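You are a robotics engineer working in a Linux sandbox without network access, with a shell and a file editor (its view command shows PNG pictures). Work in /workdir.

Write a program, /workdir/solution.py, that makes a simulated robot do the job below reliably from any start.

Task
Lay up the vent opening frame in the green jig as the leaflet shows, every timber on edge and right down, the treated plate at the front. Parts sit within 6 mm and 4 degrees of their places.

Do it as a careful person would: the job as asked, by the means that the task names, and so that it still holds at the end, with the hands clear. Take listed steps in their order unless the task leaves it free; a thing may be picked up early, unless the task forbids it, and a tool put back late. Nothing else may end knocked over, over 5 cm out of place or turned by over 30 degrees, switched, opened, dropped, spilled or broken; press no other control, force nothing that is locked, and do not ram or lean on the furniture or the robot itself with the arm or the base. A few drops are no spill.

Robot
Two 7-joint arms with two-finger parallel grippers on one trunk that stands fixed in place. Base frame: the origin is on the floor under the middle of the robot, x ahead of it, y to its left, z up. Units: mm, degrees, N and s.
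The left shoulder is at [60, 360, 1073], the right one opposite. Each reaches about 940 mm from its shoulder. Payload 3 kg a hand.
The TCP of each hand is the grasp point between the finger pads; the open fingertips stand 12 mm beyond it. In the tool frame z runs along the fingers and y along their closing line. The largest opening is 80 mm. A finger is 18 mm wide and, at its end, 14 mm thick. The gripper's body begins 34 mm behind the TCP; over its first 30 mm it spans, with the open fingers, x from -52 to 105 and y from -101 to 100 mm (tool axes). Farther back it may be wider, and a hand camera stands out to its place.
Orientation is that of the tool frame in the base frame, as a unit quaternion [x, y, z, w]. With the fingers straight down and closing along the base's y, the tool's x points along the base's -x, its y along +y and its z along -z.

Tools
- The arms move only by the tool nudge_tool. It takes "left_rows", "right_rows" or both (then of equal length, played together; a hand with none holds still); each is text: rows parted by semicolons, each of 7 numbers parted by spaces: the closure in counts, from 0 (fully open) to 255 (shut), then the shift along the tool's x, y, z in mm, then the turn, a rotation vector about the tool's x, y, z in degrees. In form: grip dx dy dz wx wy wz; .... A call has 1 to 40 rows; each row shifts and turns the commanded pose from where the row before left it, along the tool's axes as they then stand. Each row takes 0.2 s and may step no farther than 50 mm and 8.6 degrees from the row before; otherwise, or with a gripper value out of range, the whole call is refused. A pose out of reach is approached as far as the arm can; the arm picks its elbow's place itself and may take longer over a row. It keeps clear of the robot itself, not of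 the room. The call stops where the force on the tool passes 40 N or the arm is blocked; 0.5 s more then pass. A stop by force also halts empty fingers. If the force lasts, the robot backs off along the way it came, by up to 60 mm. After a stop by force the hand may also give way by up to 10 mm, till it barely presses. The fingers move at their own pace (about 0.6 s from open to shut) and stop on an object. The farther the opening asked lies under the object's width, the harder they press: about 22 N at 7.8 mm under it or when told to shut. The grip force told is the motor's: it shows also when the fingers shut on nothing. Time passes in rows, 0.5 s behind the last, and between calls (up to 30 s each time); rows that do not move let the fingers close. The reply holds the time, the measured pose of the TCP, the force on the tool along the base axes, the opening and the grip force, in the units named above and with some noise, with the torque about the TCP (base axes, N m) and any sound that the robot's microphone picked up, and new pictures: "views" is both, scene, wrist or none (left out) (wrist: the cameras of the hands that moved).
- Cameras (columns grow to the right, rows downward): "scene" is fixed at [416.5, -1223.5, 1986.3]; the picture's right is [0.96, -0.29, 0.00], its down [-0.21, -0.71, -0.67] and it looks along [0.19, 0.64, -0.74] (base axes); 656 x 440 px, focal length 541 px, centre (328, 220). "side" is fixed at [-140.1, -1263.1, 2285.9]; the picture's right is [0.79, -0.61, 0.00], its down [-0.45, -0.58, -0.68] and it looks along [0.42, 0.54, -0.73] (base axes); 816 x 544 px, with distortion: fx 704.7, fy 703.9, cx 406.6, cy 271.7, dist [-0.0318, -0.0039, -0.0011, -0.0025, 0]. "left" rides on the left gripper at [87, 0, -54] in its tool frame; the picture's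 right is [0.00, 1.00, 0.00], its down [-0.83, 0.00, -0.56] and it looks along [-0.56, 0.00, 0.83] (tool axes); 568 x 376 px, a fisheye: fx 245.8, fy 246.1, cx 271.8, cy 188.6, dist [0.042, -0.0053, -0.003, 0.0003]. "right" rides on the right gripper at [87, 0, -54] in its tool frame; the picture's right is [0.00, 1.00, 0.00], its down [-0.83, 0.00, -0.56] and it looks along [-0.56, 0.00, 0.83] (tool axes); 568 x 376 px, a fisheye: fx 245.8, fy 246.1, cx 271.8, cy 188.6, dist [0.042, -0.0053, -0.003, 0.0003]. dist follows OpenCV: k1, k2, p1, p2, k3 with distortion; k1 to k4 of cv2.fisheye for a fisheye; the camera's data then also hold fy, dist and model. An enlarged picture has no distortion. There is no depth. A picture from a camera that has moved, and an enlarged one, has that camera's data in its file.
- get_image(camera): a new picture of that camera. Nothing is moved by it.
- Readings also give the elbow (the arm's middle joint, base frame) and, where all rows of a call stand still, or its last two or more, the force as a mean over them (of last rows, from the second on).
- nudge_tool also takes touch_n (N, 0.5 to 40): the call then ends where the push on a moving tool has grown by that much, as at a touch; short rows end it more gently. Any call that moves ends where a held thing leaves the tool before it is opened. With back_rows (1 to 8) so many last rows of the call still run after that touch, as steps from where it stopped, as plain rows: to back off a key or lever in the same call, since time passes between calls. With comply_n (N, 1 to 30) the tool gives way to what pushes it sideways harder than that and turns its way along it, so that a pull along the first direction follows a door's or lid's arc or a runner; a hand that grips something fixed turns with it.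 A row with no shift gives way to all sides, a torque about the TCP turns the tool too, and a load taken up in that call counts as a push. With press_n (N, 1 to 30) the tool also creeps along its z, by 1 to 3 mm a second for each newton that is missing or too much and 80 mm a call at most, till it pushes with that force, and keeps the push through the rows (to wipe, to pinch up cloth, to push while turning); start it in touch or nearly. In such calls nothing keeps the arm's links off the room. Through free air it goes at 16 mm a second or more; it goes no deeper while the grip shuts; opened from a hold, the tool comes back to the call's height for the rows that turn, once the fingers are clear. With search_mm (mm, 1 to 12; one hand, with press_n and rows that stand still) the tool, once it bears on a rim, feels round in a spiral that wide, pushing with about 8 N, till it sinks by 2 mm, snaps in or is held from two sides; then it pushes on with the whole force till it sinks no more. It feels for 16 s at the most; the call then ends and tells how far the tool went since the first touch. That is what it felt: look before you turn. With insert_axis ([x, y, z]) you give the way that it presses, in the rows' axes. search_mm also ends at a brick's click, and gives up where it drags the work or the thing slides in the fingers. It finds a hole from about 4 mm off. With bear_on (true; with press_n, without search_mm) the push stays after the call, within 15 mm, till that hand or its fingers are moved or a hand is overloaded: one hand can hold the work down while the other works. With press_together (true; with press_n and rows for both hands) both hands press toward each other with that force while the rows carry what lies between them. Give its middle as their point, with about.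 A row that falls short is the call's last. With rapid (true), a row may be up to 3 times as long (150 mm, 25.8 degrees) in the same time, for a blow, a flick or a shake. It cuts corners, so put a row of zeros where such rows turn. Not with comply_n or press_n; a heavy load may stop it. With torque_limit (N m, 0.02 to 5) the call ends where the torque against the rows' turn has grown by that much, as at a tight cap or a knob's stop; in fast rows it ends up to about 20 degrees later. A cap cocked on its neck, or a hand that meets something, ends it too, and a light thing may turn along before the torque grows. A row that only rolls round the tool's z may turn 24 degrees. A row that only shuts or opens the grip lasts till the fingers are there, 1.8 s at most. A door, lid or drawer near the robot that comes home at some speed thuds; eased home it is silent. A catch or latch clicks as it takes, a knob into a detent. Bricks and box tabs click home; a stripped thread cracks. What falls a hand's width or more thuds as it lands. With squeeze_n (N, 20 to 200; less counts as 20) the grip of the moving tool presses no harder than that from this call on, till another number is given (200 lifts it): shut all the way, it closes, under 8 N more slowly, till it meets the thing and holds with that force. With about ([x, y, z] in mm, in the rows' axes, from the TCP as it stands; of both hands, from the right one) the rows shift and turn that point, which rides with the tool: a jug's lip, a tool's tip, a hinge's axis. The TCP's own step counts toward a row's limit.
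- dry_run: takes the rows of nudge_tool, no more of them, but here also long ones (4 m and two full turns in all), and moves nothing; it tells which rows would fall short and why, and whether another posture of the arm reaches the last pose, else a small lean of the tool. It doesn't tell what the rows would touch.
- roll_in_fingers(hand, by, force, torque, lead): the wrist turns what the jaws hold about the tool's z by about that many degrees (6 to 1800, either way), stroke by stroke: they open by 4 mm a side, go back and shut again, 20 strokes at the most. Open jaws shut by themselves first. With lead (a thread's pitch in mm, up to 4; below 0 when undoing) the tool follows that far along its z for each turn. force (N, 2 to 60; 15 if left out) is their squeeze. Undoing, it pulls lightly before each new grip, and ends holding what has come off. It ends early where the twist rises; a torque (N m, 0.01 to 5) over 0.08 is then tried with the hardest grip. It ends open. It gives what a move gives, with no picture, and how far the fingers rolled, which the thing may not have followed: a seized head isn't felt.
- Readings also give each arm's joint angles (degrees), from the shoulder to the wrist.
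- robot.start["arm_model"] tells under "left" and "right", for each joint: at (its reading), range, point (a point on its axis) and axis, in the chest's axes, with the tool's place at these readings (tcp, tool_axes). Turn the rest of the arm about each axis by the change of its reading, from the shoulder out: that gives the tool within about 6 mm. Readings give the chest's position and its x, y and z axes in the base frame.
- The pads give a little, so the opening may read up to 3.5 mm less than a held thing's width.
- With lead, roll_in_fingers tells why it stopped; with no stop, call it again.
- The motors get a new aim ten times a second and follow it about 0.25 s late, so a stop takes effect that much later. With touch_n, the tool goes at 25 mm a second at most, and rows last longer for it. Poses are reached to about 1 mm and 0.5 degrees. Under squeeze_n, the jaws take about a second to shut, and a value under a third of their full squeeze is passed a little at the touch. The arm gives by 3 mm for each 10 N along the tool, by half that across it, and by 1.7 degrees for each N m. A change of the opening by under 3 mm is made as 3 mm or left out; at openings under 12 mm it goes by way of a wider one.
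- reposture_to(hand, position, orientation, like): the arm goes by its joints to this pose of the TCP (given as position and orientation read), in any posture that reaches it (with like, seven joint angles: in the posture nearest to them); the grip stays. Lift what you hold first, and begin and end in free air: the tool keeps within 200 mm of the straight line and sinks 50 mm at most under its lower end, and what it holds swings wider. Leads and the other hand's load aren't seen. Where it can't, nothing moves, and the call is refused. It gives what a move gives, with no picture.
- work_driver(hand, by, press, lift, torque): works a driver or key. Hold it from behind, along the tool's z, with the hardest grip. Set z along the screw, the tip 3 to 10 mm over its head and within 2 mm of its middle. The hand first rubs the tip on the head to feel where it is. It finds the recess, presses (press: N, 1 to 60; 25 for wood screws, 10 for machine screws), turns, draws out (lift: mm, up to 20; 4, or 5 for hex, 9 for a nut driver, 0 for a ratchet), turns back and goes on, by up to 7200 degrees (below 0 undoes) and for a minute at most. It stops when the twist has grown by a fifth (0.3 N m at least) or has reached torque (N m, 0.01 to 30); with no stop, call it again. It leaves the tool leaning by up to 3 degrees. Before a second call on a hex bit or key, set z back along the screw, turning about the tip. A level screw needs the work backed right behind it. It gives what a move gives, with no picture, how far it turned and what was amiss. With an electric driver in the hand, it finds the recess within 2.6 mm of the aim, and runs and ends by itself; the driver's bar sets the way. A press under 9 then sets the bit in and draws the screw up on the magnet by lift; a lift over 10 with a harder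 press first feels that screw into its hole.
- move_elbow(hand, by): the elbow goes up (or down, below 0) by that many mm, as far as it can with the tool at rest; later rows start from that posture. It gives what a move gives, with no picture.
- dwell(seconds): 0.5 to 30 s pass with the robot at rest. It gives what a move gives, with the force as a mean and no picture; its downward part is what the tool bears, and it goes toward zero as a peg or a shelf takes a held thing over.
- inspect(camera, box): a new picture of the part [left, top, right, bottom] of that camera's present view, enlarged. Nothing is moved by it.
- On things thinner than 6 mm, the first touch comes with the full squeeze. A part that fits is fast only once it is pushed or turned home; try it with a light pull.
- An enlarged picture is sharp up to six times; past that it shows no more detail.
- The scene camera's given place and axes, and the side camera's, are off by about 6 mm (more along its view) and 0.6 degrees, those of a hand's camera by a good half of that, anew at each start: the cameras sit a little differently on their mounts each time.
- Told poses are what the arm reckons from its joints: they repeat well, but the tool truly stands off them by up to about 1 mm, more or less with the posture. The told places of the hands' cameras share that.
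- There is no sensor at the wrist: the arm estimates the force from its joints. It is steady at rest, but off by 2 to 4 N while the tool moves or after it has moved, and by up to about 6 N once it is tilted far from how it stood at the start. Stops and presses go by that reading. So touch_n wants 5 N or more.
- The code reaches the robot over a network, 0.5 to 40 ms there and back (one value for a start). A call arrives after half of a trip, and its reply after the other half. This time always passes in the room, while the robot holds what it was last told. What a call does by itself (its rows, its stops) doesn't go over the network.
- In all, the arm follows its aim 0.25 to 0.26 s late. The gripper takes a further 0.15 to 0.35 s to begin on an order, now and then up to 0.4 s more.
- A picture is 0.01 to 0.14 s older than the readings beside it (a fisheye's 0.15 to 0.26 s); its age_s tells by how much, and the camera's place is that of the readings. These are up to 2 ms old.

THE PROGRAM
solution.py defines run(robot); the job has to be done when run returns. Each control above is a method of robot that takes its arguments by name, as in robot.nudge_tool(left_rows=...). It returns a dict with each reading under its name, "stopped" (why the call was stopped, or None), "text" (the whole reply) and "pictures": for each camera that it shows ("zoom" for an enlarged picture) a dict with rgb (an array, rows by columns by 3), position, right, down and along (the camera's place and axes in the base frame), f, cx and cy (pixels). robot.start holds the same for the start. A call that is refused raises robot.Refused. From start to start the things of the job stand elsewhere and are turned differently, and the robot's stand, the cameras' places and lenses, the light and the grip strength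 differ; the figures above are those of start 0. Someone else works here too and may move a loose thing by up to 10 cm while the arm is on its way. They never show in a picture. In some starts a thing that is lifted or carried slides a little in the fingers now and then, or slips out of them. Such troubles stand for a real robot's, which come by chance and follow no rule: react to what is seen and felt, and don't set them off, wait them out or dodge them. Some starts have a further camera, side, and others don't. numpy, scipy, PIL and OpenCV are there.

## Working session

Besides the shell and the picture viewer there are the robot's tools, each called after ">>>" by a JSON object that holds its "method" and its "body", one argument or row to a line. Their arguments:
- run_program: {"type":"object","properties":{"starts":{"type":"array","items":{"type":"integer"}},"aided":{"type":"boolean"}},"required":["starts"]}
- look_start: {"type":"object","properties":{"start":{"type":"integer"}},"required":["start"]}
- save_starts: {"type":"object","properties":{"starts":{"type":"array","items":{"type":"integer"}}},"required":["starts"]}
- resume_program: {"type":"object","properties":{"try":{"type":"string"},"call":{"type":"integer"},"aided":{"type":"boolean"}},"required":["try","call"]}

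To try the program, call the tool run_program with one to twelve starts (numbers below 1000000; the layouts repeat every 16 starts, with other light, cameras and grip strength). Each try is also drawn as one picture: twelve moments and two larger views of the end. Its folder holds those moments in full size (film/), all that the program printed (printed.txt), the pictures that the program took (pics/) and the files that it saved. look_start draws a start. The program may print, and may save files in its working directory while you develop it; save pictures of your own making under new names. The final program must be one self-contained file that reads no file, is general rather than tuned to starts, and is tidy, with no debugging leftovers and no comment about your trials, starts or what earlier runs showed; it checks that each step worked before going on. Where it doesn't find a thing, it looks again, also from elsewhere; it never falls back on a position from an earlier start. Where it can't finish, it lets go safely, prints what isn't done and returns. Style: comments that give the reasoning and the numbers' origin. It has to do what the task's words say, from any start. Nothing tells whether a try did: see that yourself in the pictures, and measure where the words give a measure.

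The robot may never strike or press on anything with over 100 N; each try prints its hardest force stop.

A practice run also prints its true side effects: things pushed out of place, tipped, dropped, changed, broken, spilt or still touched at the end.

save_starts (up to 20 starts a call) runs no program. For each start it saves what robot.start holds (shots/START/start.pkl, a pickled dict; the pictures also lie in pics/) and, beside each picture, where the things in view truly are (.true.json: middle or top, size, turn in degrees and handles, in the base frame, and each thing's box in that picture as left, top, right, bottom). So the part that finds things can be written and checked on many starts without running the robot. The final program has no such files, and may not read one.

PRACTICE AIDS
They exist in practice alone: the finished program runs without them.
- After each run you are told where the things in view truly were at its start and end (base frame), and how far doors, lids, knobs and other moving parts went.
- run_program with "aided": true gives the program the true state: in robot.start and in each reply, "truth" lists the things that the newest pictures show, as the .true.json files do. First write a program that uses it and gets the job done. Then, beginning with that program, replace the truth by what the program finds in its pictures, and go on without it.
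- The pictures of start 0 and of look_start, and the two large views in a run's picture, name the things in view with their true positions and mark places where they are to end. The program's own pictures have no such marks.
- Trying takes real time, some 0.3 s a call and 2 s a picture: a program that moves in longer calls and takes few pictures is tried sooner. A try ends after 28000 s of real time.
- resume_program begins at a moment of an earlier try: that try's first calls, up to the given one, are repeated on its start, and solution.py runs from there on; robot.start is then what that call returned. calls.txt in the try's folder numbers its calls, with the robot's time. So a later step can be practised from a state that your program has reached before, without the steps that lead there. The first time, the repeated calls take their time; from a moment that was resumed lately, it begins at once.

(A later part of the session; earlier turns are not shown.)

```bash
cd /workdir; ls; wc -l src/*; cat build.sh
```

```text
ba.py
ba2.py
build.sh
data.py
lib.py
lib0.py
lib1.py
pics
runs
rv.py
shots
show.py
solution.py
src
start0
t_cal.py
t_hand.py
t_leaf.py
t_mess.py
t_plan.py
t_sur.py
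tmp
tp.sh
vis0.py
  101 src/a_base.py
   98 src/b_boxes.py
  235 src/c_view.py
  346 src/d_timbers.py
  249 src/e_arm.py
  238 src/f_plan.py
  194 src/f_strokes.py
  538 src/g_job.py
 1999 total
#!/bin/sh
# build.sh [extra files]: solution.py = src/*.py (+ extras); lib.py = src/*.py only
cd /workdir; cat src/*.py > lib.py; cat src/*.py "$@" > solution.py; python -c "import solution"
```

```bash
cd /workdir; cat src/a_base.py src/b_boxes.py src/c_view.py
```

```text
"""Lays up the vent opening frame in the green jig.

The leaflet's order is: both plates, king studs, headers, jack studs, cripples, sill.
Every joint has 1 mm of play, so each hand first calibrates its camera against the jig.
From then on all places are in the jig's frame: origin in the middle of its floor, x toward
the top plate, y to the left, z up. Units are mm, degrees and N.
"""
import collections
import contextlib
import functools
import itertools

import cv2
import numpy as np
from scipy.spatial.transform import Rotation

# ---------------------------------------------------------------- the work

THICK, HIGH = 38.0, 89.0        # section of a 2x4 on edge
WEIGHT = 0.0154                 # N for each mm of length: a plate weighs 7.4 N
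CHAMFER = 3.0                   # eased edges along the grain
LENGTH = {"sole plate": 482.0, "top plate": 482.0, "king stud": 284.0, "header": 404.0,
          "jack stud": 206.0, "cripple": 70.0, "sill": 326.0}

# The jig, as measured with the hand cameras and by touch: an 18 mm board that carries a
# 20 mm fence and three blocks, all 38 mm high. Rows are x from, x to, y from, y to.
RIM, BENCH = 38.0, -18.0
INSIDE = np.array([182.0, 242.0])
JIG_PARTS = [(-202, -182, -242, 242), (182, 202, -242, 242), (-202, 202, 242, 262),
             (-202, 202, -262, -242), (-32, 64, -163, 163), (-142, -72, 20, 124),
             (-142, -72, -124, -20)]
JIG_BEVEL = 1.5
BOARD = np.array([214.0, 274.0])

# ---------------------------------------------------------------- the robot

TIP = 12.2                      # fingertips beyond the TCP
SHOULDER = {"left": (60.0, 360.0, 1073.0), "right": (60.0, -360.0, 1073.0)}
# From the arm model: the wrist lies 207 mm behind the TCP and 88 mm beside the tool's axis,
# and at most 719 mm from the shoulder. The last joint turns from -209 to 119 degrees.
WRIST_BACK, WRIST_SIDE, WRIST_NEAR, WRIST_REACH = 207.0, 88.0, 260.0, 711.0
LAST_JOINT = (-195.0, 105.0)
POSTURE = [0, 0, 0, 120, 0, 60, 0]     # elbow up, with the turning joints in mid-range
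PARKING = {"left": (470.0, 590.0, 1200.0), "right": (470.0, -590.0, 1200.0)}
X, Y, Z = np.eye(3)
DOWN = np.diag([-1.0, 1.0, -1.0])   # fingers down, closing along y, camera toward the robot


def unit(v):
    return v / (np.linalg.norm(v, axis=-1, keepdims=True) + 1e-12)


def turn(axis, degrees):
    return cv2.Rodrigues(np.radians(degrees) * np.asarray(axis, float))[0]


def turn_of(matrix):
    """The rotation vector of a matrix, in degrees."""
    return Rotation.from_matrix(matrix).as_rotvec(degrees=True)


def lattice(xs, ys, zs):
    return np.array(list(itertools.product(xs, ys, zs)), float)


class Pose:
    """A rigid transform: a place p and axes R (as columns)."""

    def __init__(self, p=(0, 0, 0), R=np.eye(3)):
        self.p, self.R = np.array(p, float), np.array(R, float)

    def __matmul__(self, other):
        return Pose(self.p + self.R @ other.p, self.R @ other.R)

    def inv(self):
        return Pose(-self.p @ self.R, self.R.T)

    def apply(self, points):
        return np.asarray(points, float) @ self.R.T + self.p

    def local(self, points):
        return (np.asarray(points, float) - self.p) @ self.R

    def shifted(self, by):
        return Pose(self.p + by, self.R)

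    def nudged(self, step):
        """Moved by a shift (mm) and a turn (degrees), both along its own axes."""
        return self @ Pose(step[:3], turn(step[3:], 1.0))

    def turned(self, axis, degrees, about):
        R = turn(axis, degrees)
        return Pose(about + R @ (self.p - about), R @ self.R)

    def heading(self):
        return np.degrees(np.arctan2(self.R[1, 0], self.R[0, 0]))


# The hand camera's nominal mount in the tool frame: it looks 34.2 degrees off the fingers.
MOUNT = Pose((87, 0, -54), turn(Y, -34.2) @ turn(Z, 90))


# ---------------------------------------------------------------- boxes

CORNERS = lattice((-1, 1), (-1, 1), (-1, 1))


class Box:
    """A cuboid. A timber's x runs along its length, y through it and z up its height."""

    def __init__(self, pose, half, kind=None):
        self.pose, self.half, self.kind = pose, np.array(half, float), kind

    @staticmethod
    def spanning(x0, x1, y0, y1, z0, z1):
        low, high = np.array([x0, y0, z0], float), np.array([x1, y1, z1], float)
        return Box(Pose((low + high) / 2), abs(high - low) / 2)

    @staticmethod
    def timber(kind, pose=Pose()):
        return Box(pose, (LENGTH[kind] / 2, THICK / 2, HIGH / 2), kind)

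    def at(self, pose):
        return Box(pose, self.half, self.kind)

    def shifted(self, by):
        return self.at(self.pose.shifted(by))

    def corners(self):
        return self.pose.apply(CORNERS * self.half)

    def heights(self):
        z = self.corners()[:, 2]
        return z.min(), z.max()

    def extent(self, way):
        """Its size along a direction."""
        return 2 * abs(way @ self.pose.R) @ self.half

    def level(self):
        """Whether one of its faces lies level, within half a degree."""
        return abs(self.pose.R[2]).max() > np.cos(np.radians(0.5))

    def tilt(self):
        return np.degrees(np.arccos(min(1.0, abs(self.pose.R[2, 2]))))


def stacked(boxes):
    return (np.array([b.pose.p for b in boxes]), np.array([b.pose.R for b in boxes]),
            np.array([b.half for b in boxes]))


def clearance(these, those):
    """For two stacks of boxes, the gap between each pair; below 0 they overlap.

    It is the widest gap along any of the 15 axes that can separate two cuboids. For pairs
    that are well apart along x, y or z, that distance will do.
    """
    (pa, Ra, ha), (pb, Rb, hb) = these, those
    wide_a, wide_b = (abs(Ra) @ ha[..., None])[..., 0], (abs(Rb) @ hb[..., None])[..., 0]
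    gap = (abs(pb - pa[:, None]) - wide_a[:, None] - wide_b).max(-1)
    i, j = np.nonzero(gap < 35)
    a, b = Ra[i].transpose(0, 2, 1), Rb[j].transpose(0, 2, 1)
    axes = unit(np.concatenate([a, b, np.cross(a[:, :, None], b[:, None]).reshape(-1, 9, 3)], 1))
    apart = (abs(axes @ (pb[j] - pa[i])[..., None])
             - abs(axes @ Ra[i]) @ ha[i, :, None] - abs(axes @ Rb[j]) @ hb[j, :, None])
    gap[i, j] = np.where((axes ** 2).sum(-1) > 0.99, apart[..., 0], -np.inf).max(-1, initial=-np.inf)
    return gap


def gaps(these, those):
    return clearance(stacked(these), stacked(those))


def distances(points, boxes):
    """How far each point is from the nearest of the boxes."""
    p, R, half = stacked(boxes)
    return (abs((points - p[:, None]) @ R) - half[:, None]).max(-1).min(0)


def hidden(points, eye, boxes, margin=1.5, skip=0.02):
    """Which points have one of the boxes between them and the eye.

    The first part of the way is skipped, so that a box that merely touches doesn't hide.
    """
    if not boxes:
        return np.zeros(len(points), bool)
    p, R, half = stacked(boxes)
    start = (points[None] - p[:, None]) @ R
    ray = (eye - points) @ R + 1e-9
    near, far = (-half[:, None] - margin - start) / ray, (half[:, None] + margin - start) / ray
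    enter, leave = np.minimum(near, far).max(-1), np.maximum(near, far).min(-1)
    return (np.maximum(enter, skip) < np.minimum(leave, 1.0)).any(0)


JIG = [Box.spanning(*part, 0, RIM) for part in JIG_PARTS]
BASE = Box.spanning(-BOARD[0], BOARD[0], -BOARD[1], BOARD[1], BENCH, 0)
TABLE = Box.spanning(-2000, 2000, -2000, 2000, BENCH - 200, BENCH)
FIXED = JIG + [BASE, TABLE]

# ---------------------------------------------------------------- pictures

# Parts of the fisheye picture to have enlarged, which also takes the distortion out.
WIDE, CLOSE = [100, 0, 444, 300], [130, 20, 414, 304]
TURNS = 12                      # edge directions told apart when searching


class View:
    """An enlarged picture of a hand camera, and where in the jig's frame it was taken."""

    def __init__(self, picture, tcp, opening, frame=Pose(), error=np.zeros(6)):
        axes = np.array([picture["right"], picture["down"], picture["along"]]).T
        axes = Rotation.from_matrix(axes).as_matrix()
        # The camera's place is reckoned from the TCP, so that eye and hand share their errors.
        self.told = Pose(tcp + axes @ MOUNT.R.T @ MOUNT.p, axes)
        self.f, self.centre = picture["f"], np.array([picture["cx"], picture["cy"]])
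        # In the logarithm an edge is as strong in the hand's shadow as in the light.
        self.log = np.log(cv2.GaussianBlur(picture["rgb"].astype(np.float32), (0, 0), 0.7) + 12)
        self.free = self.past_gripper(opening, MOUNT.nudged(error))
        self.place(frame, error)
        self.maps = None

    def place(self, frame, error):
        self.camera = frame.inv() @ self.told.nudged(error)

    def past_gripper(self, opening, mount):
        """The pixels that show neither the fingers nor the gripper's body."""
        free = np.ones(self.log.shape[:2], np.uint8)
        for side in (-1, 1):
            finger = [(x, side * (opening / 2 + y), z) for x in (-11, 12)
                      for y, z in ((-1, 13), (16, 13), (-1, -10), (2, -45), (34, -45))]
            outline = self.project(finger, mount).astype(np.int32)
            cv2.fillConvexPoly(free, cv2.convexHull(outline), 0)
        free[int(self.centre[1] + 0.68 * self.f):] = 0      # the body, 34 degrees off the axis
        return cv2.erode(free, np.ones((7, 7)), borderValue=0)

    def project(self, points, camera=None):
        q = (camera or self.camera).local(points)
        return q[..., :2] / np.maximum(q[..., 2:], 1.0) * self.f + self.centre

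    def rays(self, pixels):
        flat = (pixels - self.centre) / self.f
        return np.concatenate([flat, np.ones_like(flat[..., :1])], -1) @ self.camera.R.T

    def index(self, pixels):
        last = np.array(self.free.shape[::-1]) - 1
        column, row = np.moveaxis(np.clip(pixels + 0.5, 0, last).astype(int), -1, 0)
        return row, column

    def shows(self, points, blockers=()):
        return (self.free[self.index(self.project(points))] > 0) & ~hidden(
            points, self.camera.p, blockers)

    def colours(self, pixels):
        grid = pixels.reshape(len(pixels), -1, 2).astype(np.float32)
        found = cv2.remap(self.log, grid, None, cv2.INTER_LINEAR, borderMode=cv2.BORDER_REPLICATE)
        return found.reshape(*pixels.shape[:-1], 3)

    def slopes(self, points, along, span):
        """The colour's slope across edges through the points, at offsets up to span pixels.

        Returns the edges' pixels and normals, the offsets, and the slopes at these.
        """
        pixels = self.project(points)
        tangent = unit(self.project(points + along) - pixels)
        normal = tangent[:, ::-1] * (1, -1)
        offsets = np.linspace(-span - 1, span + 1, int(4 * span) + 5)
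        line = pixels[:, None] + offsets[:, None] * normal[:, None]
        profile = np.mean([self.colours(line + k * tangent[:, None]) for k in range(-4, 5, 2)], 0)
        return pixels, normal, offsets[2:-2], (profile[:, 4:] - profile[:, :-4]) / 2

    def edge_maps(self):
        """For each of TURNS directions, how surely (0 to 1) an edge passes each pixel."""
        if self.maps is None:
            gx, gy = (cv2.Sobel(self.log, -1, *d) / 8 for d in ((1, 0), (0, 1)))
            xx, xy, yy = (cv2.GaussianBlur(g.sum(-1), (0, 0), 1.0)
                          for g in (gx * gx, gx * gy, gy * gy))
            power = np.hypot(xx - yy, 2 * xy)
            direction = np.arctan2(2 * xy, xx - yy) / 2 + np.pi / 2
            sure = power / (power + 2 * FAINT ** 2 + 0.5 * cv2.GaussianBlur(power, (0, 0), 2.5))
            self.maps = np.array([
                cv2.dilate(sure * np.cos(direction - k * np.pi / TURNS) ** 16, np.ones((3, 3)))
                for k in range(TURNS)], np.float32)
        return self.maps

    def support(self, points, along):
        """How surely edges pass the points in these directions, and which are in view."""
        pixels = self.project(points)
        step = self.project(points + along) - pixels
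        k = np.rint(np.arctan2(step[..., 1], step[..., 0]) * TURNS / np.pi).astype(int) % TURNS
        row, column = self.index(pixels)
        return self.edge_maps()[k, row, column], self.free[row, column] > 0


FAINT = 0.05                    # slope of the log colour per pixel that the grain reaches


def peaks(offsets, strength):
    """The place and height of each row's best peak; those near the middle are preferred."""
    rows = np.arange(len(strength))
    weighted = strength * np.exp(-0.7 * (offsets / offsets[-1]) ** 2)
    inner = strength[:, 1:-1]
    crest = (inner >= strength[:, :-2]) & (inner >= strength[:, 2:])
    k = (weighted[:, 1:-1] * crest).argmax(1) + 1
    before, top, after = (strength[rows, k + i] for i in (-1, 0, 1))
    shift = np.clip((before - after) / (2 * (before - 2 * top + after) - 1e-9), -1, 1)
    return offsets[k] + shift * (offsets[1] - offsets[0]), top * crest[rows, k - 1]


def robust_fit(residuals, start, scale, stiffness):
    """Least squares that discounts residuals beyond scale; stiffness holds weak unknowns."""
    x = np.array(start, float)
    for _ in range(4):
        r = residuals(x)
        J = np.array([(residuals(x + 0.05 * e) - r) / 0.05 for e in np.eye(len(x))]).T
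        weighted = J.T / (1 + (r / scale) ** 2)
        hold = np.diag(np.broadcast_to(stiffness, x.shape))
        x -= np.linalg.solve(weighted @ J + hold, weighted @ r + hold @ (x - start))
    return x


# ---------------------------------------------------------------- finding the jig

def spot_jig(view, heights):
    """The jig's frame within some mm, from its blue-green parts; None if it isn't in view."""
    step = 4.0
    best, frame = 0.45, None    # the jig itself matches by 0.7 and more
    xs, ys = np.arange(-212, 213, step), np.arange(-272, 273, step)
    pattern = np.zeros((len(xs), len(ys)), np.float32)
    for x0, x1, y0, y1 in JIG_PARTS:
        pattern[np.ix_((xs > x0) & (xs < x1), (ys > y0) & (ys < y1))] = 1
    span = np.arange(-500, 501, step)
    grid = np.stack(np.meshgrid(span, span, [RIM], indexing="ij"), -1)[:, :, 0]
    ray = view.rays(np.array(view.free.shape[::-1]) / 2)
    for height, heading in itertools.product(heights, range(-30, 31, 2)):
        middle = view.camera.p + ray * (height - view.camera.p[2]) / ray[2]
        plane = Pose(middle, turn(Z, heading))
        pixels = view.project(plane.apply(grid))
        red, green, blue = np.moveaxis(view.colours(pixels), -1, 0)
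        painted = ((green > red + 0.1) & (blue > red - 0.05)).astype(np.float32)
        painted[view.free[view.index(pixels)] == 0] = pattern.mean()
        _, match, _, (j, i) = cv2.minMaxLoc(
            cv2.matchTemplate(painted, pattern, cv2.TM_CCOEFF_NORMED))
        if match > best:
            best, frame = match, plane @ Pose((span[i] - xs[0], span[j] - ys[0], 0))
    return frame


def jig_edges(eye):
    """Points on the outlines of the green parts as seen from eye, with outward normals.

    A side that faces the eye ends on the floor; one that doesn't, at its bevelled top.
    """
    points, outward = [], []
    for part, axis, side in itertools.product(JIG, (0, 1), (-1, 1)):
        along, out = np.eye(3)[axis], side * np.eye(3)[1 - axis]
        reach = part.half[axis] - 8
        edge = part.pose.p + out * part.half + np.outer(np.arange(-reach, reach, 8), along)
        inside = (abs(edge[0, :2]) <= INSIDE + 1).all()
        facing = (eye - edge[0]) @ out / eye[2]
        if part.half[axis] < 15 or 0 < facing < 0.08 or (facing > 0 and not inside):
            continue
        if facing > 0:
            edge[:, 2] = 0
        else:
            edge[:, 2] = RIM
            edge += JIG_BEVEL * (unit(out - facing * Z) - out - Z)
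        clear = ~hidden(edge + out, eye, [b for b in JIG if b is not part])
        points.append(edge[clear])
        outward.append(np.tile(out, (clear.sum(), 1)))
    return np.concatenate(points), np.concatenate(outward)


def calibrate(views, frame, height_known):
    """Fits the jig's frame and the camera's mounting error to the jig's edges in the views.

    Returns both, with the median miss in pixels. The camera's height on the hand and the
    jig's height can hardly be told apart, so one of them is held.
    """
    def settle(x):
        moved = frame.nudged([*x[:3], 0, 0, x[3]])
        for view in views:
            view.place(moved, x[4:10])
        return moved

    def residuals(x):
        settle(x)
        # Glare makes bright areas bleed over dark ones by the same amount at every edge.
        return np.concatenate([((view.project(points) - pixels) * normal).sum(1) + x[10]
                               for view, points, pixels, normal in found])

    x = np.zeros(11)
    stiffness = [1e-4, 1e-4, 1e6 if height_known else 1e-4, 1e-4] + [0.05] * 3 + [1.0] * 4
    for span in (12, 8, 5, 3, 2):
        settle(x)
        found = []
        for view in views:
            points, out = jig_edges(view.camera.p)
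            pixels, normal, offsets, slopes = view.slopes(points, np.cross(out, Z), span)
            # The paint has the least red, so red rises outward.
            sign = np.sign(((view.project(points + out) - pixels) * normal).sum(1))[:, None]
            red = np.exp(view.colours(pixels[:, None] + offsets[:, None] * normal[:, None]))[..., 0]
            shift, height = peaks(offsets, slopes[..., 0] * sign * np.sqrt(red / 100))
            good = view.shows(points) & (height > FAINT)
            found.append((view, points[good], (pixels + shift[:, None] * normal)[good],
                          (normal * sign)[good]))
        x = robust_fit(residuals, x, span / 4, stiffness)
    return settle(x), x[4:10], np.median(abs(residuals(x)))



def find_leaflet(views):
    """A box round the leaflet, an A3 sheet that leans back by 30 degrees behind the jig.

    Its outline is where paper, which has much blue in it, meets wood, which has little.
    """
    half, lean = np.array([210.0, 148.0]), Pose(R=turn(Y, 30)) @ Pose((0, 0, 148))
    rim = [(u, -1) for u in np.linspace(-0.95, 0.95, 12)]
    rim += [(u, v) for u in (-1, 1) for v in np.linspace(-0.9, 0.9, 8)]
    best = np.array([320.0, 50.0, 0.0])
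    for steps, band in (((20, 25, 5), 20), ((4, 5, 1), 8)):
        inner, outer = (lean.apply(np.insert(rim * (half + b), 0, 0, 1)) for b in (-band, band))
        places = best + np.array(list(itertools.product(range(-7, 8), repeat=3))) * steps
        turned = Rotation.from_euler("z", -places[:, 2], degrees=True).as_matrix()
        feet = np.insert(places[:, None, :2], 2, BENCH, 2)
        score = 0.0
        for view in views:
            paper, wood = (view.index(view.project(p @ turned + feet)) for p in (inner, outer))
            step = np.clip(view.log[paper][..., 2] - view.log[wood][..., 2], -0.3, 0.3)
            white = np.ptp(view.log[paper], axis=-1) < 0.25
            score = score + (np.minimum(step, 0.3 * white) * view.free[paper] * view.free[wood]).sum(1)
        best = places[score.argmax()]
    sheet = Pose((*best[:2], BENCH), turn(Z, best[2])) @ lean
    return Box(sheet @ Pose((30, 0, 0)), (38, *(half + 10)))
```

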